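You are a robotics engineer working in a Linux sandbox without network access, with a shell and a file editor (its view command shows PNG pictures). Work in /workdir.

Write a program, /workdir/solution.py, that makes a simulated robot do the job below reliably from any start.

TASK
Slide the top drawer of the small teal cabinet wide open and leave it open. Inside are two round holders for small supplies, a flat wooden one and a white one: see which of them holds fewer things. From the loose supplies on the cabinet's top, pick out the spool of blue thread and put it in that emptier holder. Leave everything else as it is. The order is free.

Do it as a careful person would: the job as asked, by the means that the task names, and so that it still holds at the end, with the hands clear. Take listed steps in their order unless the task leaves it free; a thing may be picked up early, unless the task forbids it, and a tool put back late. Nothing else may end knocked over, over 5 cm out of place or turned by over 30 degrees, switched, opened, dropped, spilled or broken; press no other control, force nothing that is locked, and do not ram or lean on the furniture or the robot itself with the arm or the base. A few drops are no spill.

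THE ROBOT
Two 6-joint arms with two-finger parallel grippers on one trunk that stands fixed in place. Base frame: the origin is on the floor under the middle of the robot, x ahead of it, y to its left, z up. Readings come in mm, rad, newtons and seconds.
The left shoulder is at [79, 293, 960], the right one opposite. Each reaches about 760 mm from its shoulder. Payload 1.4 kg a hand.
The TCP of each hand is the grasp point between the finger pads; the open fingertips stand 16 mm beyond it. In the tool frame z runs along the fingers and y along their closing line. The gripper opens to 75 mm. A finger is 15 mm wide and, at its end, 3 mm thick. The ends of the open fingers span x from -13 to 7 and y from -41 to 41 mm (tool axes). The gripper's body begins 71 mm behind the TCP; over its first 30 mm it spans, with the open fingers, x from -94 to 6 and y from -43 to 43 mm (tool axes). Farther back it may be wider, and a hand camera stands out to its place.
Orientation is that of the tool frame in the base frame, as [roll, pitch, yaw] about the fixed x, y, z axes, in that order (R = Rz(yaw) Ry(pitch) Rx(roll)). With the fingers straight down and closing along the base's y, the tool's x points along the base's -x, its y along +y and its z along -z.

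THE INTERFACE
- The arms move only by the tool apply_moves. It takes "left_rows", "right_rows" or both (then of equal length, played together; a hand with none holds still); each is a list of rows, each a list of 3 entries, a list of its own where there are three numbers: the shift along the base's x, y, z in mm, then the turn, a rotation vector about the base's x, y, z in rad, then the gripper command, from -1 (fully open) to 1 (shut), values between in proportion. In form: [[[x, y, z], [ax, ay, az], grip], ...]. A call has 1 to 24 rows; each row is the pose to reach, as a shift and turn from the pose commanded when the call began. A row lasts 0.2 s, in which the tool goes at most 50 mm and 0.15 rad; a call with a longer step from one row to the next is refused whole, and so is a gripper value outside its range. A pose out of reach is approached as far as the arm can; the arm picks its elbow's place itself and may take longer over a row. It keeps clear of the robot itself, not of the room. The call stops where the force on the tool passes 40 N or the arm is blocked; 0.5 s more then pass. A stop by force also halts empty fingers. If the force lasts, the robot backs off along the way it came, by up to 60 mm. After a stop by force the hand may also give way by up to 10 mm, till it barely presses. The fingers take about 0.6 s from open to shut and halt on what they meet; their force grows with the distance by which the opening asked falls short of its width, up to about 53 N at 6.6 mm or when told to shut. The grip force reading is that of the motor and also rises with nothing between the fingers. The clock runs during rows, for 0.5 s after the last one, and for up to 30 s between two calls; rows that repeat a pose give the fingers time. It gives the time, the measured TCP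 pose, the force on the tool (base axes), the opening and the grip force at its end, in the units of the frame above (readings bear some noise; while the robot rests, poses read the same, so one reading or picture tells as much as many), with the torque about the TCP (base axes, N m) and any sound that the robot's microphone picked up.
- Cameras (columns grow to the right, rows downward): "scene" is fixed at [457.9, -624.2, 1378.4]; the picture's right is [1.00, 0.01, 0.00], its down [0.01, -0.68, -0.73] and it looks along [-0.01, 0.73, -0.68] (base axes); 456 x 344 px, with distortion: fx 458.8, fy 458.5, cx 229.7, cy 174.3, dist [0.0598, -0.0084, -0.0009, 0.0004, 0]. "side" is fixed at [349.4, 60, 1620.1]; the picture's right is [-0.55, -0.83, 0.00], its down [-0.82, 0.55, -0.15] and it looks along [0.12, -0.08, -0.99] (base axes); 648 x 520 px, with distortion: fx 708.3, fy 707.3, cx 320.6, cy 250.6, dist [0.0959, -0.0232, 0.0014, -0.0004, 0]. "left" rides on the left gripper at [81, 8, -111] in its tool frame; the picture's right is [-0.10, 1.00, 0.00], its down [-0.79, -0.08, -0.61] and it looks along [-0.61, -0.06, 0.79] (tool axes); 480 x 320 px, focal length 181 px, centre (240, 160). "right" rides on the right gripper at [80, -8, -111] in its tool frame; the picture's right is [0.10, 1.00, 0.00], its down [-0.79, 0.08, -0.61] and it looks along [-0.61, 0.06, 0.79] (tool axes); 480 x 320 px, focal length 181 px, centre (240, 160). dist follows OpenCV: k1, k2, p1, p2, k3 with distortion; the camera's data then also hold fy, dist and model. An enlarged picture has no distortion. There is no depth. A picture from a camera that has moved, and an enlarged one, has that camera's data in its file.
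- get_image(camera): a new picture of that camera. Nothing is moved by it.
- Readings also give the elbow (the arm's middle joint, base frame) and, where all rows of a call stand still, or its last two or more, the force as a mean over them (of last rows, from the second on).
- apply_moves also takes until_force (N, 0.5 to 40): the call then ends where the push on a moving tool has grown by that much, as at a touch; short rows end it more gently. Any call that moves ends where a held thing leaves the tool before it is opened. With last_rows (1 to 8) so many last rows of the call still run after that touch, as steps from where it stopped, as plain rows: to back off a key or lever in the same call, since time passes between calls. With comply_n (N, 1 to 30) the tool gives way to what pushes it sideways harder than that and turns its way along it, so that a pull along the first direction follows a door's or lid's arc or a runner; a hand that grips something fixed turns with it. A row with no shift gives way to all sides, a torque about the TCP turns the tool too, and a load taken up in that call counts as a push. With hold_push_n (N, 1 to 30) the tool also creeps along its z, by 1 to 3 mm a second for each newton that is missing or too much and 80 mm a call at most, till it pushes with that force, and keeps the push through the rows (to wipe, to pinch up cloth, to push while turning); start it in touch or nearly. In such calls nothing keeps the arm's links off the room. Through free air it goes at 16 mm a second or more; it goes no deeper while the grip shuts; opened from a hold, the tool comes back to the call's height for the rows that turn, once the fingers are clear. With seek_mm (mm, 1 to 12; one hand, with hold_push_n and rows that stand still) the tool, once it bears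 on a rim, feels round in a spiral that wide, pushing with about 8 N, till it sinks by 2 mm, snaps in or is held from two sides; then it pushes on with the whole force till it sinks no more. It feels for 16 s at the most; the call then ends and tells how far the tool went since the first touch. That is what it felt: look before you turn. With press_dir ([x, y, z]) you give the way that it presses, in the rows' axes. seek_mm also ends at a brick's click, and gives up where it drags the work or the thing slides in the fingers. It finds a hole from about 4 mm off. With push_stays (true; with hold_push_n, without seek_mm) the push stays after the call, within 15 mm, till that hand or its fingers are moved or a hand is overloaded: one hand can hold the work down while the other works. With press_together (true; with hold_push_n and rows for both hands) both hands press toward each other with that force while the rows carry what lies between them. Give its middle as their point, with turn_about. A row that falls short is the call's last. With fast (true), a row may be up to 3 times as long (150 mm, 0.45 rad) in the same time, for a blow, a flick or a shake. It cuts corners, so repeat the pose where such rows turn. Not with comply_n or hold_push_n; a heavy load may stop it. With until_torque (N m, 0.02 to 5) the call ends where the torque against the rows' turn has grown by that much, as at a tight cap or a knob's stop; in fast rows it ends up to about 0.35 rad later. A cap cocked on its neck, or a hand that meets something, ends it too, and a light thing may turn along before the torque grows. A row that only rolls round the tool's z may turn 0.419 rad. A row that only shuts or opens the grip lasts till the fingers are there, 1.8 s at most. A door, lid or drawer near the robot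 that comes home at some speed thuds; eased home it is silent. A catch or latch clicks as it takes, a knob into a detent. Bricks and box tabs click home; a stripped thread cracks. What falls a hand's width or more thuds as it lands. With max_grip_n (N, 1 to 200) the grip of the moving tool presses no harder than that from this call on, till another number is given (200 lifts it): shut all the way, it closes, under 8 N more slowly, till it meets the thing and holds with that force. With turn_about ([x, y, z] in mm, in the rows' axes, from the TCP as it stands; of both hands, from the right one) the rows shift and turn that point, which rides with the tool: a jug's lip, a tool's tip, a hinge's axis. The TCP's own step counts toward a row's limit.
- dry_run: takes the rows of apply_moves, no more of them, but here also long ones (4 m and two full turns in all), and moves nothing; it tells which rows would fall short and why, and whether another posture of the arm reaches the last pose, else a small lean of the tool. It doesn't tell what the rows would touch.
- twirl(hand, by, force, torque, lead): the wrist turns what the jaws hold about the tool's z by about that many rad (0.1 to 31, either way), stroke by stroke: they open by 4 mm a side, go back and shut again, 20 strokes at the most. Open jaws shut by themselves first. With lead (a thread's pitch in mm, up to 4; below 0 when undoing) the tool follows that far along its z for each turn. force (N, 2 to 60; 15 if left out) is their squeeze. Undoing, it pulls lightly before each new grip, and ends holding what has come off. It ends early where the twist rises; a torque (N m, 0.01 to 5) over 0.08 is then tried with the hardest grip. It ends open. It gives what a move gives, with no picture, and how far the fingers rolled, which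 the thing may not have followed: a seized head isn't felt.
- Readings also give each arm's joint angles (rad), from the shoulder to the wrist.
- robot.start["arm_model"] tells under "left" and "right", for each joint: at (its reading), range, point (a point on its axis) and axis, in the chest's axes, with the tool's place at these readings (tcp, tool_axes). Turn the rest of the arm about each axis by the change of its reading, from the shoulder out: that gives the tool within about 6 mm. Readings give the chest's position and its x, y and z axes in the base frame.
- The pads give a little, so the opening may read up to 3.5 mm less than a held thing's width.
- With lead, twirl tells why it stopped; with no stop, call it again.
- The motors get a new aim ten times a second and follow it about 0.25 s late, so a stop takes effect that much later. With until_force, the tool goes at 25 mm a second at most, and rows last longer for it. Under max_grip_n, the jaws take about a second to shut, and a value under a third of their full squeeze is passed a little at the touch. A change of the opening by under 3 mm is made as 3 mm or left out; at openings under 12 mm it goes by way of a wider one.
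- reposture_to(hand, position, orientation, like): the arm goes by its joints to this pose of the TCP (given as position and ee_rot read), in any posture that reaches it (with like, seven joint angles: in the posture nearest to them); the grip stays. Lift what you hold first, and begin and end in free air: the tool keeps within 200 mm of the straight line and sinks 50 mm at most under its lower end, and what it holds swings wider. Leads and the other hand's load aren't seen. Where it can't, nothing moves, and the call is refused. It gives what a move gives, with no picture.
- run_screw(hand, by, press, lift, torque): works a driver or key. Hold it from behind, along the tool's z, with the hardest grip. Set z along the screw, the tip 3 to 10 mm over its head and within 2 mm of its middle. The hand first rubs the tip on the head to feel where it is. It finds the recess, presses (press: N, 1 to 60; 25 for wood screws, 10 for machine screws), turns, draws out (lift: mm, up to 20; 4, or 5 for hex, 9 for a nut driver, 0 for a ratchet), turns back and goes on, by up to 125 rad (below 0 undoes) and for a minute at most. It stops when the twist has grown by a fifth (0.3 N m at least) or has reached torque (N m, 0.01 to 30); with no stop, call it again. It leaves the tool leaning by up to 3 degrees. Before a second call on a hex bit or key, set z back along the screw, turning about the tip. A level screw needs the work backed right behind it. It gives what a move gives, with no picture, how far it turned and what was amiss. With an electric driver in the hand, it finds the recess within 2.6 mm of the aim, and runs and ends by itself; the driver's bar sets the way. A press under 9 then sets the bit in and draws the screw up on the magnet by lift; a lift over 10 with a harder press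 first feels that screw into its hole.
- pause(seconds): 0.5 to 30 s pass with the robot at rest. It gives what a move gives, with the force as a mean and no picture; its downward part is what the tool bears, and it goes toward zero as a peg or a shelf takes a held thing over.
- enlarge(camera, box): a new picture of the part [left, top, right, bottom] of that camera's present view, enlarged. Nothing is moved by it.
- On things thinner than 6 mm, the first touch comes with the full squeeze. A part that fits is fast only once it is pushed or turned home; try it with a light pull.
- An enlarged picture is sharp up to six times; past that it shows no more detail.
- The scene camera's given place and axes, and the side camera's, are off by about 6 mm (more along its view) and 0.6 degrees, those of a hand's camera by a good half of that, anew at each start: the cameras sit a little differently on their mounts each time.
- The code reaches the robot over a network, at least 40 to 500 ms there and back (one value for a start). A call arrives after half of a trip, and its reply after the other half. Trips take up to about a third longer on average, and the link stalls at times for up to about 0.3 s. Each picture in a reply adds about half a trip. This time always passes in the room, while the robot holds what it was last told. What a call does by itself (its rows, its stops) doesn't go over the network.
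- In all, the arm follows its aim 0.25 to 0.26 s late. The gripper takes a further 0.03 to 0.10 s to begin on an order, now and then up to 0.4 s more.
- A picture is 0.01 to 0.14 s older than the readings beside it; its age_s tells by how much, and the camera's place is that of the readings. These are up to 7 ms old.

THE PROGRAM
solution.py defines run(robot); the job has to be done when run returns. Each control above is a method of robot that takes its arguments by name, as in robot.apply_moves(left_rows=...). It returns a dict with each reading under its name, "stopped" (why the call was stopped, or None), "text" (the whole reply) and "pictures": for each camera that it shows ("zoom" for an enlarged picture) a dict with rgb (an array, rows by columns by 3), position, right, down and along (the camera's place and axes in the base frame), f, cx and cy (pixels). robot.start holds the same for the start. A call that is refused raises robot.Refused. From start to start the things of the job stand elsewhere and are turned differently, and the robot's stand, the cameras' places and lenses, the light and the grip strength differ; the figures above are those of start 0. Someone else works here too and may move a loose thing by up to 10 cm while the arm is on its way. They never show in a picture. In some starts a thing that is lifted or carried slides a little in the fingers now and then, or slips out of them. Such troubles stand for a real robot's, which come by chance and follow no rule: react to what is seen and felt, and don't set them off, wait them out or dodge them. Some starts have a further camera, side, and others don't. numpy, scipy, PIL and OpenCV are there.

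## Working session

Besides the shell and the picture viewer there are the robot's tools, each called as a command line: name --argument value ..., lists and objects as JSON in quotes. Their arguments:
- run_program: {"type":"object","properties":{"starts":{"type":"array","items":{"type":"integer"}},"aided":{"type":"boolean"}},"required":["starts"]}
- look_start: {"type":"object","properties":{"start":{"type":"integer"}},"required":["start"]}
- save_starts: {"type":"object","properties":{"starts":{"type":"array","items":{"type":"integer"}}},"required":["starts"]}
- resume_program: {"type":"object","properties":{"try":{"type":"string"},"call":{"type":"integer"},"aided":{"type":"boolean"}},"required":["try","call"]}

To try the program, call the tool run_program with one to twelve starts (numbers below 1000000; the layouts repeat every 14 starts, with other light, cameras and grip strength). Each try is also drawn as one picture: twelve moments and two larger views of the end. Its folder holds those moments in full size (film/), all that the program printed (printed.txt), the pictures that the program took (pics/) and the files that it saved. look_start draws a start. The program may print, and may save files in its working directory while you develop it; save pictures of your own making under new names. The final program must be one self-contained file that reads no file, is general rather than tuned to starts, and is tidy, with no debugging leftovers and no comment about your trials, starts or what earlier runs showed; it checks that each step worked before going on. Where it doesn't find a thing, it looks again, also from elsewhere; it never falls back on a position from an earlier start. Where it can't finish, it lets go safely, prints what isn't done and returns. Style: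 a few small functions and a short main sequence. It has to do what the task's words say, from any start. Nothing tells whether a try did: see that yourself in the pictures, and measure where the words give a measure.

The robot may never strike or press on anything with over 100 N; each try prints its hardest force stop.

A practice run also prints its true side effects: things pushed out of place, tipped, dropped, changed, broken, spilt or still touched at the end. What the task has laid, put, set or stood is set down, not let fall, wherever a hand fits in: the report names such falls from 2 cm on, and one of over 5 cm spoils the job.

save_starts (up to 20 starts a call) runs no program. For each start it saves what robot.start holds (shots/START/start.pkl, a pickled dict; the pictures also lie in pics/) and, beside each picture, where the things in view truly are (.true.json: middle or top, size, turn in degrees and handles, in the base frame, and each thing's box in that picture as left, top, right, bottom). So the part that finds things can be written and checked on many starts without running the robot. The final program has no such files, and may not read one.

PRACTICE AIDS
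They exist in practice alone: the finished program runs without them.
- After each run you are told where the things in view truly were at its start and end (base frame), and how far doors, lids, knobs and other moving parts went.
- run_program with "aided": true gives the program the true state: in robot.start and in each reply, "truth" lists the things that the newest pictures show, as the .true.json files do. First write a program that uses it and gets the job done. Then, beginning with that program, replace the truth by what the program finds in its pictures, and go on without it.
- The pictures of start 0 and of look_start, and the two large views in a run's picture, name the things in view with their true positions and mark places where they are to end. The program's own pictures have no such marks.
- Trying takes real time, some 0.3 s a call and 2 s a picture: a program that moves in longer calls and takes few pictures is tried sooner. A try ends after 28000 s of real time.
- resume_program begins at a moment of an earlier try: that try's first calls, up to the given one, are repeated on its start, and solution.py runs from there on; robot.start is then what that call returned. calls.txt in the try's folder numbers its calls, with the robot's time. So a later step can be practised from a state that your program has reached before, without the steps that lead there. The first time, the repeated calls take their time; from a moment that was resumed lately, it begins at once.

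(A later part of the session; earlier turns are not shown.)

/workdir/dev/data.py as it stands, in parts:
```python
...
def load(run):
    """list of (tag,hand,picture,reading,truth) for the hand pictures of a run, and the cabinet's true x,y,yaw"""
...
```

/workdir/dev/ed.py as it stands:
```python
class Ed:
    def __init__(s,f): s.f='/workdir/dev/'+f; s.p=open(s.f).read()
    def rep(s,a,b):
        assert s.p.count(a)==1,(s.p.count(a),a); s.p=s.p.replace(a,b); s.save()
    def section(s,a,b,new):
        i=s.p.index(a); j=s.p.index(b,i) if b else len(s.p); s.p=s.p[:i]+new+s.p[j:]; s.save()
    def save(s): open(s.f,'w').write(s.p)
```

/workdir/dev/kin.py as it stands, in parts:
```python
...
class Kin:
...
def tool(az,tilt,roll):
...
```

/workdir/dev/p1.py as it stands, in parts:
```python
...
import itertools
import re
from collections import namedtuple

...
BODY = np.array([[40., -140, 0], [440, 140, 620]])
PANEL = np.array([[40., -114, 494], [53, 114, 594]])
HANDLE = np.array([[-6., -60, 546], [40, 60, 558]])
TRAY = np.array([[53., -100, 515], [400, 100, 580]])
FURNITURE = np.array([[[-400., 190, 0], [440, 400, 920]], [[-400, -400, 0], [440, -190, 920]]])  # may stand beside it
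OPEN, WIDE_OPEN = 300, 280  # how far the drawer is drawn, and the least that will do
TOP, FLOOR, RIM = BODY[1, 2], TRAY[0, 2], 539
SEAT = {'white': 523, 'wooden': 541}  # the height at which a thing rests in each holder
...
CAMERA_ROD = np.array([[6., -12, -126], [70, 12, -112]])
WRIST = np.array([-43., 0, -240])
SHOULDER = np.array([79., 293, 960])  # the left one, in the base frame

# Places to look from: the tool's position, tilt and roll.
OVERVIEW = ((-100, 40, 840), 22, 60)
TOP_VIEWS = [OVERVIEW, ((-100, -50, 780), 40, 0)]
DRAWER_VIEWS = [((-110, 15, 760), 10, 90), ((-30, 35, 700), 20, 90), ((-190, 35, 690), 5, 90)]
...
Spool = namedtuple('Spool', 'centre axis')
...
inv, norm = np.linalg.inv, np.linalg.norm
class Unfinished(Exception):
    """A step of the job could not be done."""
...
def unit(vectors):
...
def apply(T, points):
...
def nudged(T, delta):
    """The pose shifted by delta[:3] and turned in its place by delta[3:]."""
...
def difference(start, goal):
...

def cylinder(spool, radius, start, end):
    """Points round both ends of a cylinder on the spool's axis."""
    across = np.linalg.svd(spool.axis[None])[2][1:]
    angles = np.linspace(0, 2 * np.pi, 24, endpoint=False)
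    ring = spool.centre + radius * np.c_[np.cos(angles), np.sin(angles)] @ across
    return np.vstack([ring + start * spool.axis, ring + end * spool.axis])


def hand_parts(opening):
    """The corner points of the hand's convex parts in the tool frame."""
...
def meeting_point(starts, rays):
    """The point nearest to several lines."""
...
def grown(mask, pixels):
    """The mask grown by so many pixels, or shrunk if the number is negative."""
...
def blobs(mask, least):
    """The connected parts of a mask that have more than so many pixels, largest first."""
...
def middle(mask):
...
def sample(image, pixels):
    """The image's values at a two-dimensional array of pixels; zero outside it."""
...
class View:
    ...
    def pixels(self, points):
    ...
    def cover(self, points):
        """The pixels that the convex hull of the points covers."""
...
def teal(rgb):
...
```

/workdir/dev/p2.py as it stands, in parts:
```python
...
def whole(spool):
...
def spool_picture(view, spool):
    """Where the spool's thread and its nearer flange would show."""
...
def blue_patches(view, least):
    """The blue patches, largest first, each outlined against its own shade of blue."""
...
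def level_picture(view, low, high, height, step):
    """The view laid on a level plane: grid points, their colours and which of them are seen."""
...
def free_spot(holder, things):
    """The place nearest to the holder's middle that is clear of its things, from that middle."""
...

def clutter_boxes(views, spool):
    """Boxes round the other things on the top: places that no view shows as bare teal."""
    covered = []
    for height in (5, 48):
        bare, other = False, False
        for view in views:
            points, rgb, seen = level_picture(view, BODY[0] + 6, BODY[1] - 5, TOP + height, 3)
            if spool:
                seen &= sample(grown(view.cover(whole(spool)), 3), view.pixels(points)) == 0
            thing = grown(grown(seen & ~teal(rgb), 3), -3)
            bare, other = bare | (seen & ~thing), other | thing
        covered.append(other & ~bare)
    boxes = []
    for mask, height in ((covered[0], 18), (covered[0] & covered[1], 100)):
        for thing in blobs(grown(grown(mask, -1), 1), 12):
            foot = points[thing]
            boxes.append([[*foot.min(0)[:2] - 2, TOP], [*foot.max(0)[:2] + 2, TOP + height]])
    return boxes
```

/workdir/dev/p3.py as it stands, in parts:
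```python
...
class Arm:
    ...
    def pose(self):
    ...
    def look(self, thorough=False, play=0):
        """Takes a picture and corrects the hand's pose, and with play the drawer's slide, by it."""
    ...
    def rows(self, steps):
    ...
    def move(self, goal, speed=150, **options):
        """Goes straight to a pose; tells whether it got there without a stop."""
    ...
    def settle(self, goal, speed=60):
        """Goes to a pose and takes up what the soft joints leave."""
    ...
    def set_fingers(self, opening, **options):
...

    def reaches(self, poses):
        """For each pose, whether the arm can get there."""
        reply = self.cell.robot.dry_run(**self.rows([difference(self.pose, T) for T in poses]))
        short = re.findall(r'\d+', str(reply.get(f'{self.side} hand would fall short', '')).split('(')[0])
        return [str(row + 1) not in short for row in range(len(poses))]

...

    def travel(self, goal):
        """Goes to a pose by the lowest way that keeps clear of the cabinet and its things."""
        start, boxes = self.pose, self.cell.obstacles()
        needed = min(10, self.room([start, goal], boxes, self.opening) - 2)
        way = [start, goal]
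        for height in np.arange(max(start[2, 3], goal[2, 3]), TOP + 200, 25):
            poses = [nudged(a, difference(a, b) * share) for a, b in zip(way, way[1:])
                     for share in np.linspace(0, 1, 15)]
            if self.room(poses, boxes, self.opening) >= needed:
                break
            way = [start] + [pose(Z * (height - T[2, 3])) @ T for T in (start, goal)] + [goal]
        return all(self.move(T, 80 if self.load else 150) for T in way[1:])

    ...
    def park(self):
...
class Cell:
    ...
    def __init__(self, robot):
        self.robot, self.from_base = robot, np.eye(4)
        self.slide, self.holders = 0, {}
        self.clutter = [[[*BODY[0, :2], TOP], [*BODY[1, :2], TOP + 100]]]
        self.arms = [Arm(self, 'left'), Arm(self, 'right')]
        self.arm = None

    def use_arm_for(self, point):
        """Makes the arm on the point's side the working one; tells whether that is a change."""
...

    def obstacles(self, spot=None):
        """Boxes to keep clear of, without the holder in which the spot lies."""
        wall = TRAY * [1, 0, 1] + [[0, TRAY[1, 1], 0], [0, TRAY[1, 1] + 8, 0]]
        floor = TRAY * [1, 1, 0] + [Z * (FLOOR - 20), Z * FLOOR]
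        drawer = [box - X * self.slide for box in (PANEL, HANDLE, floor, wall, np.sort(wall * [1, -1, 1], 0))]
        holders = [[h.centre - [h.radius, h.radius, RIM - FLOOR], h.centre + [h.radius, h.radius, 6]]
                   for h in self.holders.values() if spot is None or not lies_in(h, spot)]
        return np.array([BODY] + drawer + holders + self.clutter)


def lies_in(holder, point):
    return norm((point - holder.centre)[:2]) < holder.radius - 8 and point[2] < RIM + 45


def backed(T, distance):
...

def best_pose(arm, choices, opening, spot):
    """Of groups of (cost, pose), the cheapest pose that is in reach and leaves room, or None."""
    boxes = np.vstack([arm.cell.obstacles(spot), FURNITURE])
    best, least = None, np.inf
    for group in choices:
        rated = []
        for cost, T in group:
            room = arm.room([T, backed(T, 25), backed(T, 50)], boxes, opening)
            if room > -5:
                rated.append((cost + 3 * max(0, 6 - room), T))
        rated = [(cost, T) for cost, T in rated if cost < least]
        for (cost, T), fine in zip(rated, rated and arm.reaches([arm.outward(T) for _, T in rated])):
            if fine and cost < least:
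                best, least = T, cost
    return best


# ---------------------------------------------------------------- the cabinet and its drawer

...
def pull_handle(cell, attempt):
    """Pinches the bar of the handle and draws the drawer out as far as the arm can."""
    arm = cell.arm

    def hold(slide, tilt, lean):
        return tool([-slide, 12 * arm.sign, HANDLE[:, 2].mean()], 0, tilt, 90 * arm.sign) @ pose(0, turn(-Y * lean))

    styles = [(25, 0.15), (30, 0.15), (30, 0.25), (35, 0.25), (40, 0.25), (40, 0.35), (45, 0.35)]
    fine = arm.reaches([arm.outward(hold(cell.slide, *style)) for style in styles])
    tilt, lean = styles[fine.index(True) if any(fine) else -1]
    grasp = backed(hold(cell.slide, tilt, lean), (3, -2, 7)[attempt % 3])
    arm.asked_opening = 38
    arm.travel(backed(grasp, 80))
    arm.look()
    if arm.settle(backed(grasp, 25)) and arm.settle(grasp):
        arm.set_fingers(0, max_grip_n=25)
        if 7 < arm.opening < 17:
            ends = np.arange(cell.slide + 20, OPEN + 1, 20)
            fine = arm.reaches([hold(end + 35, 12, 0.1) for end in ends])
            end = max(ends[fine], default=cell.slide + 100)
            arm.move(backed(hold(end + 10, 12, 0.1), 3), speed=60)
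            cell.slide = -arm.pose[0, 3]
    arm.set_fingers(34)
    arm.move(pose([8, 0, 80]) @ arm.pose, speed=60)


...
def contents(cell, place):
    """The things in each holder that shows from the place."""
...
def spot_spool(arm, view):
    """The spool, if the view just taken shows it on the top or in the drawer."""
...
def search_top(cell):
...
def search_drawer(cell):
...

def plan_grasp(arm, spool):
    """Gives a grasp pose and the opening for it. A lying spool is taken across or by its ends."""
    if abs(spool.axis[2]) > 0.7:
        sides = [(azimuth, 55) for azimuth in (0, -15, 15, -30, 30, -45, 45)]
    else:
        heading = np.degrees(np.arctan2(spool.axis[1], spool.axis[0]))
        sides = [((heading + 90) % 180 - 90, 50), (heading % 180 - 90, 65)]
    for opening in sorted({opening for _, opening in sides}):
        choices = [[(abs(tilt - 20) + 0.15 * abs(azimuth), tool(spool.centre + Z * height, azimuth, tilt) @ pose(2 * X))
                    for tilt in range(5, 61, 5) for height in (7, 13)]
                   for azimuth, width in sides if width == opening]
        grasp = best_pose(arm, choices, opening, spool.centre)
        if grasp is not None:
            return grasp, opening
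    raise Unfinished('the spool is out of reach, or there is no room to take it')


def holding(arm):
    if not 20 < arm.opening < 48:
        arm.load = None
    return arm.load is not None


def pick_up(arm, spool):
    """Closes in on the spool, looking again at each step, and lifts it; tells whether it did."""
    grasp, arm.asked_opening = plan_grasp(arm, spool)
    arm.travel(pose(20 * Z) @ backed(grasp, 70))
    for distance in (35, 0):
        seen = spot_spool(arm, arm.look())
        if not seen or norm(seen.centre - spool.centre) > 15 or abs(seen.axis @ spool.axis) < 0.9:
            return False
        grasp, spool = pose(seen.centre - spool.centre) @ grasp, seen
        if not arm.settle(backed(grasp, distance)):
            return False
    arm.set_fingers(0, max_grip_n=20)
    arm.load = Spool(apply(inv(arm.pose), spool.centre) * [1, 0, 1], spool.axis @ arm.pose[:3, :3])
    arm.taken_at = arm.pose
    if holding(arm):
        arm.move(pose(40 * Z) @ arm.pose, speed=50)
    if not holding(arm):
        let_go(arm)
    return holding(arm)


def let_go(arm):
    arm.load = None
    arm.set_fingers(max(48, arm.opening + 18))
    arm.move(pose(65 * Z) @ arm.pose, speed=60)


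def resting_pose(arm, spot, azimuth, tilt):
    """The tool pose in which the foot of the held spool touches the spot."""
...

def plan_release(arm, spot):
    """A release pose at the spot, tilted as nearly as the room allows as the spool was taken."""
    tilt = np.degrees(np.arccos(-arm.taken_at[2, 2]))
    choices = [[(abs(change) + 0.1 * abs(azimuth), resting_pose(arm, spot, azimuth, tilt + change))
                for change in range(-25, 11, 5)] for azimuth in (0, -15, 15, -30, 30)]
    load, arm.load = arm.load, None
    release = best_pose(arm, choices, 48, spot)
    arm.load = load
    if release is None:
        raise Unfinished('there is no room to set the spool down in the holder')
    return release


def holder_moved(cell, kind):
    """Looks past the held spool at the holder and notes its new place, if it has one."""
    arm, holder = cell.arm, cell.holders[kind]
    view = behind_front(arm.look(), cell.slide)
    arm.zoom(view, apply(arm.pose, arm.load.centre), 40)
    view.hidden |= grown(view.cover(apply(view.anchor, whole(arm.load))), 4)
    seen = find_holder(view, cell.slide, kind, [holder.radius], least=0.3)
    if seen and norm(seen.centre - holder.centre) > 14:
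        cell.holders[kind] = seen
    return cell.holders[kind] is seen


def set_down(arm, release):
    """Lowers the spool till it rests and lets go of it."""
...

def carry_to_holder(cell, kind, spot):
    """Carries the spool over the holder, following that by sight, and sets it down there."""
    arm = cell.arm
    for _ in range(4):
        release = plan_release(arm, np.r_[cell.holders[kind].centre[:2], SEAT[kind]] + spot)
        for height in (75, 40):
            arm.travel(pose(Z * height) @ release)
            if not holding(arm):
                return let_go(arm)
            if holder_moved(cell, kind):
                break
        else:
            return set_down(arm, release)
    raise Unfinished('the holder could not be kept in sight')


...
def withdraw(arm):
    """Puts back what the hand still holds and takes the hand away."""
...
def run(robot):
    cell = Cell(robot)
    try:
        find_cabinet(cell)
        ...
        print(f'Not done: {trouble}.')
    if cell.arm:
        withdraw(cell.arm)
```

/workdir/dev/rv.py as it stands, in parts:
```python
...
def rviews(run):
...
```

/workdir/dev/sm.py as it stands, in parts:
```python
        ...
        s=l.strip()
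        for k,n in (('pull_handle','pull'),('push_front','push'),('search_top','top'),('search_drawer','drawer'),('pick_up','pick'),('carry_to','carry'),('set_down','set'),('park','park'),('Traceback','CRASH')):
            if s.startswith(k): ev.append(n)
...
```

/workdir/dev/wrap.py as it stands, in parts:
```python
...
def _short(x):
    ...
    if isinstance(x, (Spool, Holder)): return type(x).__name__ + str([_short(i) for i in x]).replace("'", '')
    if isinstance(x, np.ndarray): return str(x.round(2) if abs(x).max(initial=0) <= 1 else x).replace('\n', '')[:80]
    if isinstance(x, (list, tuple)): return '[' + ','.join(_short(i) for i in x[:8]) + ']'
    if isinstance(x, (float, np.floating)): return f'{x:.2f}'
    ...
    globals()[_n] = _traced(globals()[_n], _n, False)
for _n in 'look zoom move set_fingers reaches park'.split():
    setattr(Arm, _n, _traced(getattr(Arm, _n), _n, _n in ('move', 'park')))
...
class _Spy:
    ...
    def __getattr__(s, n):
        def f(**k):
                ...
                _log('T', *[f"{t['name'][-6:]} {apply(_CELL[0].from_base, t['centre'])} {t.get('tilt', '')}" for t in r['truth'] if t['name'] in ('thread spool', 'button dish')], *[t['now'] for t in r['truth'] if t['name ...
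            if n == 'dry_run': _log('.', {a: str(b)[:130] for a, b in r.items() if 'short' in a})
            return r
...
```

```bash
cd /workdir/dev; sed -i 's/^for place in .*/for place in [((70,10,800),32,80),((50,10,800),35,80),((50,10,790),40,80),((30,10,800),30,90),((60,10,820),40,70)]:/' t15.py; python3 t15.py; cat > t20.py <<'E'
from lib import *
import kin
for n in (1,7,1003):
  s=pickle.load(open(f'/workdir/shots/{n}/start.pkl','rb')); print(s['chest position'])
  for h in ('left',):
    m=s['arm_model'][h]; P=np.array(m['point']); A=np.array(m['axis']); T=pose(m['tcp'],np.array(m['tool_axes']).T)
    w=meeting_point(P[5:],unit(A[5:])); print(P[0],P[1],norm(P[3]-P[1]),norm(P[4]-P[3]),apply(inv(T),w),norm(np.cross(w-P[4],A[4])))
K=kin.Kin(s,'left')
def spare(T):
    wrist=apply(T,[-43,0,-167])-[60,300,960]; out=unit(wrist*[1,1,0]); side=np.cross(Z,out)
    along=unit(T[:3,2]-side*(T[:3,2]@side)); return 516-norm(wrist-74*along-20*out)
d=unit(np.array([638,-280,0.])); az0=np.degrees(np.arctan2(d[1],d[0]))
print([round(spare(tool(np.array([60,300,652])+d*r,az0+a,t)),1) for a,t,r in ((0,30,613),(0,60,701),(0,75,716),(15,45,661),(30,60,679),(30,30,603))])
E
python3 t20.py
cat > ../solution.py <<'E'
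import numpy as np
from scipy.spatial.transform import Rotation as R
def run(robot):
    for h,sg in (('left',1),('right',-1)):
        p0=np.array(robot.start[h+'_position']);R0=R.from_euler('xyz',robot.start[h+'_ee_rot'])
        d=np.array([638,-280*sg,0.]);d/=np.linalg.norm(d);az=np.degrees(np.arctan2(d[1],d[0]));out=[]
        for tilt in (30,60,75):
            lo,hi=580,740
            for _ in range(7):
                r=(lo+hi)/2;Rt=R.from_euler('ZYZ',[az,180-tilt,0],degrees=True)
                rep=robot.dry_run(**{h+'_rows':[[(np.array([60,300*sg,652])+d*r-p0).tolist(),(Rt*R0.inv()).as_rotvec().tolist(),-1]]})
                bad=rep.get(h+' hand would fall short')
                if bad: hi=r;why=bad
                else: lo=r
            out.append((tilt,lo,why[:75]))
        print(h,out)
E
```

```text
((70, 10, 800), 32, 80)          Xj3: 12 Xj3: 12 Xj3: 12 Xj3: 12  j4: 58  j4: 63  j5: 64  j3: 58
((50, 10, 800), 35, 80)           j3: 15 Xj3: 12 Xj3: 12  j3: 42  j2: 65  j5: 67  j3: 59  j3: 51
((50, 10, 790), 40, 80)           j3: 41  j3: 26 Xj3: 12  j2: 51  j5: 63  j5: 64  j3: 55  j3: 47
((30, 10, 800), 30, 90)           j3: 28 Xj3: 12 Xj3: 12  j3: 46  j4: 61  j6: 64  j3: 59  j3: 50
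((60, 10, 820), 40, 70)           j3: 22 Xj3: 12 Xj3: 12  j3: 43  j5: 63  j5: 65  j5: 58  j3: 51
[0.0, -0.1, 960.0]
[ 60.  300.  -40.9] [ 79.  293.8   0. ] 264.04264807034485 252.2494400390217 [ -44.     -0.02 -166.37] 73.92090741372455
[-0.0, 0.2, 960.0]
[ 60.  300.  -40.9] [ 71.8 283.9   0. ] 264.04111422276645 252.28969459730217 [ -43.92    0.04 -166.32] 74.06025281536766
[-0.1, 0.1, 959.9]
[ 60.  300.  -40.9] [ 78.6 292.6   0. ] 263.98734818168845 252.28561195597342 [ -44.      0.   -166.25] 73.98420277657716
[np.float64(0.4), np.float64(-0.1), np.float64(-0.4), np.float64(-0.6), np.float64(-0.0), np.float64(-0.5)]
```

run_program --starts '[2]' --aided true

```text
start 2: the program ran to its end; ended at 7 s after 42 calls; force stops 0; side effects: none; picture: runs/015_start2/film.png
truly, at the start (base frame, mm): top stationery cabinet drawer middle [543.0, 415.0, 537.0], slid to 0.0 (shut 0.0, open 315.0); thread spool middle [530.0, 407.0, 641.0], turned 137.0 degrees; cream note paper middle [499.0, -138.0, 760.0], its own corners [[411.0, -127.0, 760.0], [510.0, -226.0, 760.0], [586.0, -149.0, 760.0], [487.0, -50.0, 760.0]], 100% lying open; embossing folder lid middle [592.0, -9.0, 810.0], turned to -0.0 degrees (shut 0.0, open 78.0); press bed middle [595.0, -6.0, 804.0], slid to 0.0 (shut 0.0, open 165.0); crank embossing press middle [654.0, 53.0, 822.0], turned -45.0 degrees; eraser middle [675.0, 462.0, 626.0], turned -45.0 degrees
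truly, at the end (base frame, mm): top stationery cabinet drawer middle [543.0, 415.0, 537.0], slid to 0.0 (shut 0.0, open 315.0); thread spool middle [530.0, 407.0, 641.0], turned 137.0 degrees; cream note paper middle [499.0, -138.0, 760.0], its own corners [[411.0, -127.0, 760.0], [510.0, -226.0, 760.0], [586.0, -149.0, 760.0], [487.0, -50.0, 760.0]], 100% lying open; embossing folder lid middle [592.0, -9.0, 810.0], turned to -0.0 degrees (shut 0.0, open 78.0); press bed middle [595.0, -6.0, 804.0], slid to 0.0 (shut 0.0, open 165.0); crank embossing press middle [654.0, 53.0, 822.0], turned -45.0 degrees; eraser middle [675.0, 462.0, 626.0], turned -45.0 degrees
truly, parts that move: top stationery cabinet drawer slides from 0 (shut) to 315 (open) mm: 0 at the start, 0 to 0 on the way, 0 at the end; embossing folder lid turns from 0 (shut) to 78 (open) degrees: -0 at the start, -0 to -0 on the way, -0 at the end; press bed slides from 0 (shut) to 165 (open) mm: 0 at the start, 0 to 0 on the way, 0 at the end
left [(30, 580, 'row 1 (row 1: the arm would meet the other arm; short by 74.0 mm and 0.105 '), (60, 580, 'row 1 (row 1: the arm would meet the other arm; short by 68.0 mm and 0.14 r'), (75, 580, 'row 1 (row 1: the arm would meet the other arm; short by 89.0 mm and 0.244 ')]
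right [(30, 613.75, 'row 1 (row 1: the arm is stretched; short by 4.0 mm and 0.0 rad; no clear p'), (60, 702.5, 'row 1 (row 1: the arm is stretched; short by 4.0 mm and 0.0 rad; no clear p'), (75, 716.25, 'row 1 (row 1: the arm is stretched; short by 3.0 mm and 0.0 rad; no clear p')]
```

```bash
cd /workdir/dev; python3 - <<'E'
from ed import Ed
e=Ed('p1.py')
e.rep("""WRIST = np.array([-43., 0, -240])
SHOULDER = np.array([79., 293, 960])  # the left one, in the base frame
""","""WRIST = np.array([-44., 0, -166])

# The left arm: its shoulder in the base frame, and its links from the upright axis to the wrist.
SHOULDER = np.array([60., 300, 960])
SHOULDER_LINK, STRETCHED_ARM, WRIST_LINK = 20, 516, 74
""")
e.rep("TOP_VIEWS = [OVERVIEW, ((-100, -50, 780), 40, 0)]","TOP_VIEWS = [((10, 10, 790), 35, 85), OVERVIEW, ((-100, -50, 780), 40, 0)]")
e.rep('''def cylinder(spool''','''def box_gaps(points, boxes):
    """How far each point lies outside the nearest of the boxes; negative inside."""
    points = points[..., None, :]
    return np.maximum(boxes[:, 0] - points, points - boxes[:, 1]).max(-1).min(-1, initial=np.inf)


def cylinder(spool''')
e=Ed('p2.py')
e.section('def clutter_boxes',None,'''def clutter_boxes(views, spool):
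    """Boxes round the other things on the top: places that no view shows as bare teal."""
    covered = []
    for height in range(5, 56, 10):
        bare, other = False, False
        for view in views:
            points, rgb, seen = level_picture(view, BODY[0] + 6, BODY[1] - 5, TOP + height, 3)
            if spool:
                seen &= sample(grown(view.cover(whole(spool)), 3), view.pixels(points)) == 0
            thing = grown(grown(seen & ~teal(rgb), 3), -3)
            bare, other = bare | (seen & ~thing), other | thing
        covered.append(other & ~bare)
    boxes = []
    for mask, height in ((covered[0], 18), (np.all(covered, 0), 100)):
        for thing in blobs(grown(grown(mask, -1), 1), 12):
            foot = points[thing]
            boxes.append([[*foot.min(0)[:2] - 2, TOP], [*foot.max(0)[:2] + 2, TOP + height]])
    return np.reshape(boxes, (-1, 2, 3))
''')
e=Ed('p3.py')
e.section('    def reaches(','    def travel(','''    def reaches(self, T):
        reply = self.cell.robot.dry_run(**self.rows([difference(self.pose, T)]))
        return not reply.get(f'{self.side} hand would fall short')

    def spare_reach(self, T):
        """How much farther the arm could stretch at a pose."""
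        reading = inv(self.cell.from_base) @ nudged(T, -self.error)
        wrist = apply(reading, WRIST) - SHOULDER * [1, self.sign, 1]
        outward = unit(wrist * [1, 1, 0])
        link = unit(reading[:3, 2] @ outward * outward + reading[2, 2] * Z)
        return STRETCHED_ARM - norm(wrist - WRIST_LINK * link - SHOULDER_LINK * outward)

    def room(self, poses, boxes, opening, load=None):
        """The least room between hand and boxes, less a doubt that grows away from the fingers."""
        parts = hand_parts(opening) + ([whole(load)[::6]] if load else [])
        ends = np.array([pair for part in parts for pair in itertools.combinations(part, 2)])
        own = np.linspace(ends[:, 0], ends[:, 1], 7).reshape(-1, 3)
        return min((box_gaps(apply(T, own), boxes) - 0.07 * norm(own, axis=1)).min() for T in poses)

''')
e.rep("self.room([start, goal], boxes, self.opening) - 2","self.room([start, goal], boxes, self.opening, self.load) - 2")
e.rep("self.room(poses, boxes, self.opening) >= needed","self.room(poses, boxes, self.opening, self.load) >= needed")
e.rep("self.clutter = [[[*BODY[0, :2], TOP], [*BODY[1, :2], TOP + 100]]]","self.clutter = np.array([[[*BODY[0, :2], TOP], [*BODY[1, :2], TOP + 100]]])")
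e.section('    def obstacles(','def lies_in','''    def obstacles(self, spot=None):
        """Boxes to keep clear of; of the holder in which the spot lies, only its bottom."""
        wall = TRAY * [1, 0, 1] + [[0, TRAY[1, 1], 0], [0, TRAY[1, 1] + 8, 0]]
        floor = TRAY * [1, 1, 0] + [Z * (FLOOR - 20), Z * FLOOR]
        boxes = [box - X * self.slide for box in (PANEL, HANDLE, floor, wall, np.sort(wall * [1, -1, 1], 0))]
        for holder in self.holders.values():
            top = SEAT[holder.kind] if spot is not None and lies_in(holder, spot) else RIM + 6
            boxes.append([[*holder.centre[:2] - holder.radius, FLOOR], [*holder.centre[:2] + holder.radius, top]])
        return np.array([BODY, *boxes, *self.clutter])


''')
e.section('def best_pose','# ---------------------------------------------------------------- the cabinet and its drawer','''def best_pose(arm, choices, opening, spot):
    """Of choices of (cost, pose), the cheapest pose that is in reach and leaves room, or None."""
    boxes = np.vstack([arm.cell.obstacles(spot), FURNITURE])
    rated = []
    for cost, T in choices:
        spare = arm.spare_reach(T)
        room = arm.room([T, backed(T, 25), backed(T, 50)], boxes, opening) if spare > -5 else -np.inf
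        if room > -5:
            rated.append((cost + 3 * max(0, 6 - room) + 2 * max(0, 12 - spare), T))
    rated.sort(key=lambda choice: choice[0])
    return next((T for _, T in rated[:40] if arm.reaches(backed(T, 12))), None)


''')
e.rep("""    fine = arm.reaches([arm.outward(hold(cell.slide, *style)) for style in styles])
    tilt, lean = styles[fine.index(True) if any(fine) else -1]
    grasp = backed(hold(cell.slide, tilt, lean), (3, -2, 7)[attempt % 3])
""","""    style = next((style for style in styles if arm.spare_reach(hold(cell.slide, *style)) > 12), styles[-1])
    grasp = backed(hold(cell.slide, *style), (3, -2, 7)[attempt % 3])
""")
e.rep("""            ends = np.arange(cell.slide + 20, OPEN + 1, 20)
            fine = arm.reaches([hold(end + 35, 12, 0.1) for end in ends])
            end = max(ends[fine], default=cell.slide + 100)
            arm.move(backed(hold(end + 10, 12, 0.1), 3), speed=60)
""","""            end = next((end for end in range(OPEN + 10, 160, -20) if arm.reaches(hold(end + 25, 12, 0.1))), 160)
            arm.move(backed(hold(end, 12, 0.1), 3), speed=60)
""")
e.section('def plan_grasp','def holding','''def plan_grasp(arm, spool):
    """Gives a grasp pose and the opening for it. A lying spool is taken across or by its ends."""
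    if abs(spool.axis[2]) > 0.7:
        ways = [(range(-45, 46, 15), 55), (range(-45, 46, 5), 42)]
    else:
        heading = np.degrees(np.arctan2(spool.axis[1], spool.axis[0]))
        ways = [([(heading + 90) % 180 - 90], 50), ([heading % 180 - 90], 65)]
    for azimuths, opening in ways:
        choices = [(abs(tilt - 20) + 0.15 * abs(azimuth) + 0.5 * height + 2 * short,
                    tool(spool.centre + Z * height, azimuth, tilt) @ pose([2, 0, -short]))
                   for azimuth in azimuths for tilt in range(0, 76, 5) for height, short in GRIPS]
        grasp = best_pose(arm, choices, opening, spool.centre)
        if grasp is not None:
            return grasp, opening
    return None, None


''')
e.section('def pick_up','def let_go','''def pick_up(arm, spool, grasp):
    """Closes in on the spool, looking again at each step, and lifts it; tells whether it did."""
    arm.travel(pose(20 * Z) @ backed(grasp, 70))
    for distance in (35, 0):
        seen = spot_spool(arm, arm.look())
        if not seen or norm(seen.centre - spool.centre) > 15 or abs(seen.axis @ spool.axis) < 0.9:
            return False
        grasp, spool = pose(seen.centre - spool.centre) @ grasp, seen
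        arm.settle(backed(grasp, distance))
    if norm(difference(arm.pose, grasp)[:3]) < 7:
        arm.set_fingers(0, max_grip_n=20)
        arm.load = Spool(apply(inv(arm.pose), spool.centre) * [1, 0, 1], spool.axis @ arm.pose[:3, :3])
        arm.taken_at = arm.pose
    if holding(arm):
        arm.move(pose(40 * Z) @ backed(arm.pose, 5), speed=50)
    if not holding(arm):
        let_go(arm)
    return holding(arm)


''')
e.section('def plan_release','def holder_moved','''def plan_release(arm, spot):
    """A release pose at the spot, tilted as nearly as the room allows as the spool was taken."""
    tilt = np.degrees(np.arccos(-arm.taken_at[2, 2]))
    choices = [(abs(change) + 0.1 * abs(azimuth), resting_pose(arm, spot, azimuth, tilt + change))
               for change in range(-20, 11, 5) for azimuth in range(-30, 31, 15)]
    return best_pose(arm, choices, arm.opening + 23, spot)


''')
e.section('def carry_to_holder','def run(','''def put_on_top(arm):
    """Stands the held spool at the top's front, where it is easy to take, or else where it was."""
    spots = (np.array([BODY[0, 0] + 32, y * arm.sign, TOP]) for y in range(100, -101, -20))
    releases = (plan_release(arm, spot) for spot in spots if box_gaps(spot, arm.cell.clutter) > 30)
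    release = next((T for T in releases if T is not None), arm.taken_at)
    arm.travel(pose(30 * Z) @ release)
    set_down(arm, release)


def carry_to_holder(cell, kind, spot):
    """Carries the spool over the holder, following that by sight; tells if it set it down there."""
    arm = cell.arm
    for _ in range(4):
        release = plan_release(arm, np.r_[cell.holders[kind].centre[:2], SEAT[kind]] + spot)
        if release is None:
            break
        for height in (75, 40):
            arm.travel(pose(Z * height) @ release)
            if not holding(arm):
                return False
            if holder_moved(cell, kind):
                break
        else:
            set_down(arm, release)
            return True
    put_on_top(arm)
    return False


def deliver_spool(cell, kind, things):
    """Brings the spool to the holder, till it is seen there or the holder has a thing more."""
    for _ in range(10):
        spool = search_top(cell) or search_drawer(cell)
        if not spool:
            raise Unfinished('the spool of blue thread was not found')
        if lies_in(cell.holders[kind], spool.centre):
            return
        if cell.use_arm_for(spool.centre):
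            continue
        grasp, opening = plan_grasp(cell.arm, spool)
        if grasp is None:
            raise Unfinished('the spool is out of reach, or there is no room to take it')
        cell.arm.asked_opening = opening
        if pick_up(cell.arm, spool, grasp) and carry_to_holder(cell, kind, free_spot(cell.holders[kind], things)):
            if len(contents(cell, DRAWER_VIEWS[0]).get(kind, [])) > len(things):
                return
    raise Unfinished('the spool could not be brought into the holder')


''')
e.rep("""    if cell.arm:
        withdraw(cell.arm)
""","""    if cell.arm:
        if holding(cell.arm):
            put_on_top(cell.arm)
        cell.arm.park()
""")
e=Ed('p1.py')
e.rep("""
# Places to look from""","""GRIPS = [(7, 0), (13, 0), (10, 6), (15, 6)]  # how far above the spool's middle, and short of it

# Places to look from""")
e.rep("import re\n","")
e=Ed('wrap.py'); e.rep('carry_to_holder','carry_to_holder put_on_top')
e.rep("return str(x.round(2) if abs(x).max(initial=0) <= 1 else x).replace('\\n', '')[:80]","return str(x.round(2) if abs(x).max(initial=0) <= 1 else x.astype(int).reshape(-1, 6).tolist() if x.ndim == 3 else x).replace('\\n', '')[:400]")
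e.rep("            if n == 'dry_run': _log","            if n == 'dry_run' and any('short' in a for a in r): _log")
e.rep("'look zoom move set_fingers reaches park'","'look zoom move set_fingers park'")
e=Ed('sm.py'); e.rep("('park','park')","('park','park'),('put_on_top','PUT')")
E
sh mk.sh; cat > t21.py <<'E'
from rv import *
import sys,glob
for run in sorted(glob.glob('/workdir/runs/'+sys.argv[1]+'*')):
    out=[]
    for k,v in enumerate(rviews(run.split('/')[-1])):
        if v.load and v.name=='zoom':
            L=v.load; s=Spool(apply(v.anchor,L.centre),v.anchor[:3,:3]@L.axis); t,f=spool_picture(v,s); b=blue_patches(v,150)
            if b: out.append(f'{(middle(b[0])-middle(t))[1]*norm(s.centre-v.eye)/v.f:.1f}/{b[0].sum()/t.sum():.2f}')
    print(run[-7:],*out,end=' | ')
E
python3 t21.py 01[34]
```

```text
1003 ../solution.py
start20 1.5/0.94 1.6/0.94 | start22 3.9/0.95 3.9/0.94 | start23 -0.9/0.99 -0.9/0.98 | start24 0.6/1.00 0.7/1.01 | start25 -3.8/0.98 -3.7/0.97 | start26 0.6/1.03 0.7/1.03 | start27 0.5/1.01 0.9/1.00 | start28 | start29 1.7/1.02 1.7/1.02 | start30 0.6/1.02 0.6/1.01 | start31 -0.2/1.01 -0.1/1.00 | start32 -2.1/1.05 -2.2/1.05 | start33 1.0/0.99 1.1/0.97 | start34 | start35 1.0/1.02 1.0/1.02 | start36 7.8/1.00 8.0/1.02 | start37 0.3/0.95 0.6/0.96 | start38 -1.1/1.01 -1.0/1.00 | start39 -0.4/0.92 -0.4/0.92 | 
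```

run_program --starts '[28,34,32,38]' --aided true

```text
start 28: the program ran to its end; ended at 114 s after 94 calls; force stops 0; side effects: none; picture: runs/016_start28/film.png
truly, at the start (base frame, mm): top stationery cabinet drawer middle [678.0, -40.0, 537.0], slid to 0.0 (shut 0.0, open 315.0); thread spool middle [619.0, 67.0, 641.0], turned -17.0 degrees; embossing folder lid middle [412.0, -375.0, 810.0], turned to -0.0 degrees (shut 0.0, open 78.0); press bed middle [416.0, -375.0, 804.0], slid to 0.0 (shut 0.0, open 165.0); steel roller middle [500.0, -375.0, 829.0], turned to 0.0 degrees (shut 0.0, open 360.0); crank embossing press middle [500.0, -375.0, 822.0], turned -90.0 degrees; cream note paper middle [255.0, -400.0, 760.0], its own corners [[201.0, -330.0, 760.0], [201.0, -470.0, 760.0], [309.0, -470.0, 760.0], [309.0, -330.0, 760.0]], 100% lying open; press crank middle [500.0, -477.0, 891.0], turned to 0.0 degrees (shut 0.0, open 360.0); eraser middle [620.0, -39.0, 626.0], turned -90.0 degrees; pink washi tape roll middle [710.0, 61.0, 627.0], turned -90.0 degrees; glue stick middle [700.0, -49.0, 668.0], turned -90.0 degrees
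truly, at the end (base frame, mm): top stationery cabinet drawer middle [375.0, -40.0, 537.0], slid to 303.0 (shut 0.0, open 315.0); thread spool middle [447.0, -53.0, 545.0], turned -18.0 degrees; button dish middle [448.0, -52.0, 526.0], turned 176.0 degrees; embossing folder lid middle [412.0, -375.0, 810.0], turned to -0.0 degrees (shut 0.0, open 78.0); press bed middle [416.0, -375.0, 804.0], slid to 0.0 (shut 0.0, open 165.0); cream note paper middle [255.0, -400.0, 760.0], its own corners [[201.0, -330.0, 760.0], [201.0, -470.0, 760.0], [309.0, -470.0, 760.0], [309.0, -330.0, 760.0]], 100% lying open; steel roller middle [500.0, -375.0, 829.0], turned to 0.0 degrees (shut 0.0, open 360.0); crank embossing press middle [500.0, -375.0, 822.0], turned -90.0 degrees; press crank middle [500.0, -477.0, 891.0], turned to 0.0 degrees (shut 0.0, open 360.0)
truly, parts that move: top stationery cabinet drawer slides from 0 (shut) to 315 (open) mm: 0 at the start, 0 to 303 on the way, 303 at the end; embossing folder lid turns from 0 (shut) to 78 (open) degrees: -0 at the start, -0 to -0 on the way, -0 at the end; press bed slides from 0 (shut) to 165 (open) mm: 0 at the start, 0 to 0 on the way, 0 at the end; steel roller turns from 0 (shut) to 360 (open) degrees: 0 at the start, 0 to 0 on the way, 0 at the end; press crank turns from 0 (shut) to 360 (open) degrees: 0 at the start, 0 to 0 on the way, 0 at the end; second stationery cabinet drawer slides from 0 (shut) to 315 (open) mm: 0 at the start, 0 to 0 on the way, 0 at the end; third stationery cabinet drawer slides from 0 (shut) to 315 (open) mm: 0 at the start, 0 to 0 on the way, 0 at the end; fourth stationery cabinet drawer slides from 0 (shut) to 315 (open) mm: 0 at the start, 0 to 0 on the way, 0 at the end
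The wooden holder has 3 things, the white one 0.
Done: the drawer is open by 309 mm and the spool is in the white holder.

start 34: the program ran to its end; ended at 205 s after 196 calls; force stops 0; side effects: none; picture: runs/016_start34/film.png
truly, at the start (base frame, mm): top stationery cabinet drawer middle [728.0, 10.0, 537.0], slid to 0.0 (shut 0.0, open 315.0); thread spool middle [665.0, -52.0, 641.0], turned -42.0 degrees; embossing folder lid middle [462.0, -325.0, 810.0], turned to -0.0 degrees (shut 0.0, open 78.0); press bed middle [466.0, -325.0, 804.0], slid to 0.0 (shut 0.0, open 165.0); cream note paper middle [305.0, -350.0, 760.0], its own corners [[251.0, -280.0, 760.0], [251.0, -420.0, 760.0], [359.0, -420.0, 760.0], [359.0, -280.0, 760.0]], 100% lying open; steel roller middle [550.0, -325.0, 829.0], turned to 0.0 degrees (shut 0.0, open 360.0); crank embossing press middle [550.0, -325.0, 822.0], turned -90.0 degrees; press crank middle [550.0, -427.0, 891.0], turned to 0.0 degrees (shut 0.0, open 360.0)
truly, at the end (base frame, mm): top stationery cabinet drawer middle [428.0, 10.0, 537.0], slid to 299.8 (shut 0.0, open 315.0); thread spool middle [700.0, -13.0, 641.0], turned -44.0 degrees; button dish middle [391.0, -35.0, 526.0], turned -90.0 degrees; cream note paper middle [305.0, -350.0, 760.0], its own corners [[251.0, -280.0, 760.0], [251.0, -420.0, 760.0], [359.0, -420.0, 760.0], [359.0, -280.0, 760.0]], 100% lying open; embossing folder lid middle [462.0, -325.0, 810.0], turned to -0.0 degrees (shut 0.0, open 78.0); press bed middle [466.0, -325.0, 804.0], slid to 0.0 (shut 0.0, open 165.0); steel roller middle [550.0, -325.0, 829.0], turned to 0.0 degrees (shut 0.0, open 360.0); press crank middle [550.0,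 -427.0, 891.0], turned to 0.0 degrees (shut 0.0, open 360.0); crank embossing press middle [550.0, -325.0, 822.0], turned -90.0 degrees
truly, parts that move: top stationery cabinet drawer slides from 0 (shut) to 315 (open) mm: 0 at the start, 0 to 299.8 on the way, 299.8 at the end; embossing folder lid turns from 0 (shut) to 78 (open) degrees: -0 at the start, -0 to -0 on the way, -0 at the end; press bed slides from 0 (shut) to 165 (open) mm: 0 at the start, 0 to 0 on the way, 0 at the end; steel roller turns from 0 (shut) to 360 (open) degrees: 0 at the start, 0 to 0 on the way, 0 at the end; press crank turns from 0 (shut) to 360 (open) degrees: 0 at the start, 0 to 0 on the way, 0 at the end; second stationery cabinet drawer slides from 0 (shut) to 315 (open) mm: 0 at the start, 0 to 0 on the way, 0 at the end; third stationery cabinet drawer slides from 0 (shut) to 315 (open) mm: 0 at the start, 0 to 0 on the way, 0 at the end; fourth stationery cabinet drawer slides from 0 (shut) to 315 (open) mm: 0 at the start, 0 to 0 on the way, 0 at the end
The wooden holder has 3 things, the white one 0.
Not done: the spool could not be brought into the holder.

start 32: the program ran to its end; ended at 114 s after 80 calls; force stops 0; side effects: none; picture: runs/016_start32/film.png
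truly, at the start (base frame, mm): top stationery cabinet drawer middle [728.0, 10.0, 537.0], slid to 0.0 (shut 0.0, open 315.0); thread spool middle [647.0, 91.0, 641.0], turned 158.0 degrees; embossing folder lid middle [462.0, -325.0, 810.0], turned to -0.0 degrees (shut 0.0, open 78.0); press bed middle [466.0, -325.0, 804.0], slid to 0.0 (shut 0.0, open 165.0); cream note paper middle [305.0, -350.0, 760.0], its own corners [[251.0, -280.0, 760.0], [251.0, -420.0, 760.0], [359.0, -420.0, 760.0], [359.0, -280.0, 760.0]], 100% lying open; steel roller middle [550.0, -325.0, 829.0], turned to 0.0 degrees (shut 0.0, open 360.0); crank embossing press middle [550.0, -325.0, 822.0], turned -90.0 degrees; press crank middle [550.0, -427.0, 891.0], turned to 0.0 degrees (shut 0.0, open 360.0)
truly, at the end (base frame, mm): top stationery cabinet drawer middle [425.0, 10.0, 537.0], slid to 302.3 (shut 0.0, open 315.0); thread spool middle [388.0, -30.0, 545.0], turned 157.0 degrees; button dish middle [389.0, -35.0, 526.0], turned -90.0 degrees; cream note paper middle [305.0, -350.0, 760.0], its own corners [[251.0, -280.0, 760.0], [251.0, -420.0, 760.0], [359.0, -420.0, 760.0], [359.0, -280.0, 760.0]], 100% lying open; embossing folder lid middle [462.0, -325.0, 810.0], turned to -0.0 degrees (shut 0.0, open 78.0); press bed middle [466.0, -325.0, 804.0], slid to 0.0 (shut 0.0, open 165.0); steel roller middle [550.0, -325.0, 829.0], turned to 0.0 degrees (shut 0.0, open 360.0); press crank middle [550.0, -427.0, 891.0], turned to 0.0 degrees (shut 0.0, open 360.0); crank embossing press middle [550.0, -325.0, 822.0], turned -90.0 degrees
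truly, parts that move: top stationery cabinet drawer slides from 0 (shut) to 315 (open) mm: 0 at the start, 0 to 302.3 on the way, 302.3 at the end; embossing folder lid turns from 0 (shut) to 78 (open) degrees: -0 at the start, -0 to -0 on the way, -0 at the end; press bed slides from 0 (shut) to 165 (open) mm: 0 at the start, 0 to 0 on the way, 0 at the end; steel roller turns from 0 (shut) to 360 (open) degrees: 0 at the start, 0 to 0 on the way, 0 at the end; press crank turns from 0 (shut) to 360 (open) degrees: 0 at the start, 0 to 0 on the way, 0 at the end; second stationery cabinet drawer slides from 0 (shut) to 315 (open) mm: 0 at the start, 0 to 0 on the way, 0 at the end; third stationery cabinet drawer slides from 0 (shut) to 315 (open) mm: 0 at the start, 0 to 0 on the way, 0 at the end; fourth stationery cabinet drawer slides from 0 (shut) to 315 (open) mm: 0 at the start, 0 to 0 on the way, 0 at the end
The wooden holder has 3 things, the white one 0.
Done: the drawer is open by 309 mm and the spool is in the white holder.

start 38: the program ran to its end; ended at 101 s after 68 calls; force stops 0; side effects: none; picture: runs/016_start38/film.png
truly, at the start (base frame, mm): top stationery cabinet drawer middle [678.0, 10.0, 537.0], slid to 0.0 (shut 0.0, open 315.0); thread spool middle [671.0, 23.0, 641.0], turned -27.0 degrees; embossing folder lid middle [412.0, -325.0, 810.0], turned to -0.0 degrees (shut 0.0, open 78.0); press bed middle [416.0, -325.0, 804.0], slid to 0.0 (shut 0.0, open 165.0); steel roller middle [500.0, -325.0, 829.0], turned to 0.0 degrees (shut 0.0, open 360.0); crank embossing press middle [500.0, -325.0, 822.0], turned -90.0 degrees; cream note paper middle [255.0, -350.0, 760.0], its own corners [[201.0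, -280.0, 760.0], [201.0, -420.0, 760.0], [309.0, -420.0, 760.0], [309.0, -280.0, 760.0]], 100% lying open; eraser middle [620.0, -15.0, 626.0], turned -90.0 degrees; glue stick middle [700.0, -25.0, 668.0], turned -90.0 degrees
truly, at the end (base frame, mm): top stationery cabinet drawer middle [375.0, 10.0, 537.0], slid to 303.1 (shut 0.0, open 315.0); thread spool middle [730.0, 12.0, 641.0], turned -27.0 degrees; button dish middle [338.0, -35.0, 526.0], turned -90.0 degrees; embossing folder lid middle [412.0, -325.0, 810.0], turned to -0.0 degrees (shut 0.0, open 78.0); press bed middle [416.0, -325.0, 804.0], slid to 0.0 (shut 0.0, open 165.0); cream note paper middle [255.0, -350.0, 760.0], its own corners [[201.0, -280.0, 760.0], [201.0, -420.0, 760.0], [309.0, -420.0, 760.0], [309.0, -280.0, 760.0]], 100% lying open; steel roller middle [500.0, -325.0, 829.0], turned to 0.0 degrees (shut 0.0, open 360.0); crank embossing press middle [500.0, -325.0, 822.0], turned -90.0 degrees; punch lever middle [585.0, -580.0, 833.0], turned to -0.0 degrees (shut 0.0, open 15.0); punch catch drawer middle [549.0, -580.0, 767.0], slid to 0.0 (shut 0.0, open 100.0)
truly, parts that move: top stationery cabinet drawer slides from 0 (shut) to 315 (open) mm: 0 at the start, 0 to 303.1 on the way, 303.1 at the end; embossing folder lid turns from 0 (shut) to 78 (open) degrees: -0 at the start, -0 to -0 on the way, -0 at the end; press bed slides from 0 (shut) to 165 (open) mm: 0 at the start, 0 to 0 on the way, 0 at the end; steel roller turns from 0 (shut) to 360 (open) degrees: 0 at the start, 0 to 0 on the way, 0 at the end; second stationery cabinet drawer slides from 0 (shut) to 315 (open) mm: 0 at the start, 0 to 0 on the way, 0 at the end; third stationery cabinet drawer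 slides from 0 (shut) to 315 (open) mm: 0 at the start, 0 to 0 on the way, 0 at the end; fourth stationery cabinet drawer slides from 0 (shut) to 315 (open) mm: 0 at the start, 0 to 0 on the way, 0 at the end; fifth stationery cabinet drawer slides from 0 (shut) to 315 (open) mm: 0 at the start, 0 to 0 on the way, 0 at the end
The wooden holder has 3 things, the white one 0.
Not done: the spool is out of reach, or there is no room to take it.
```

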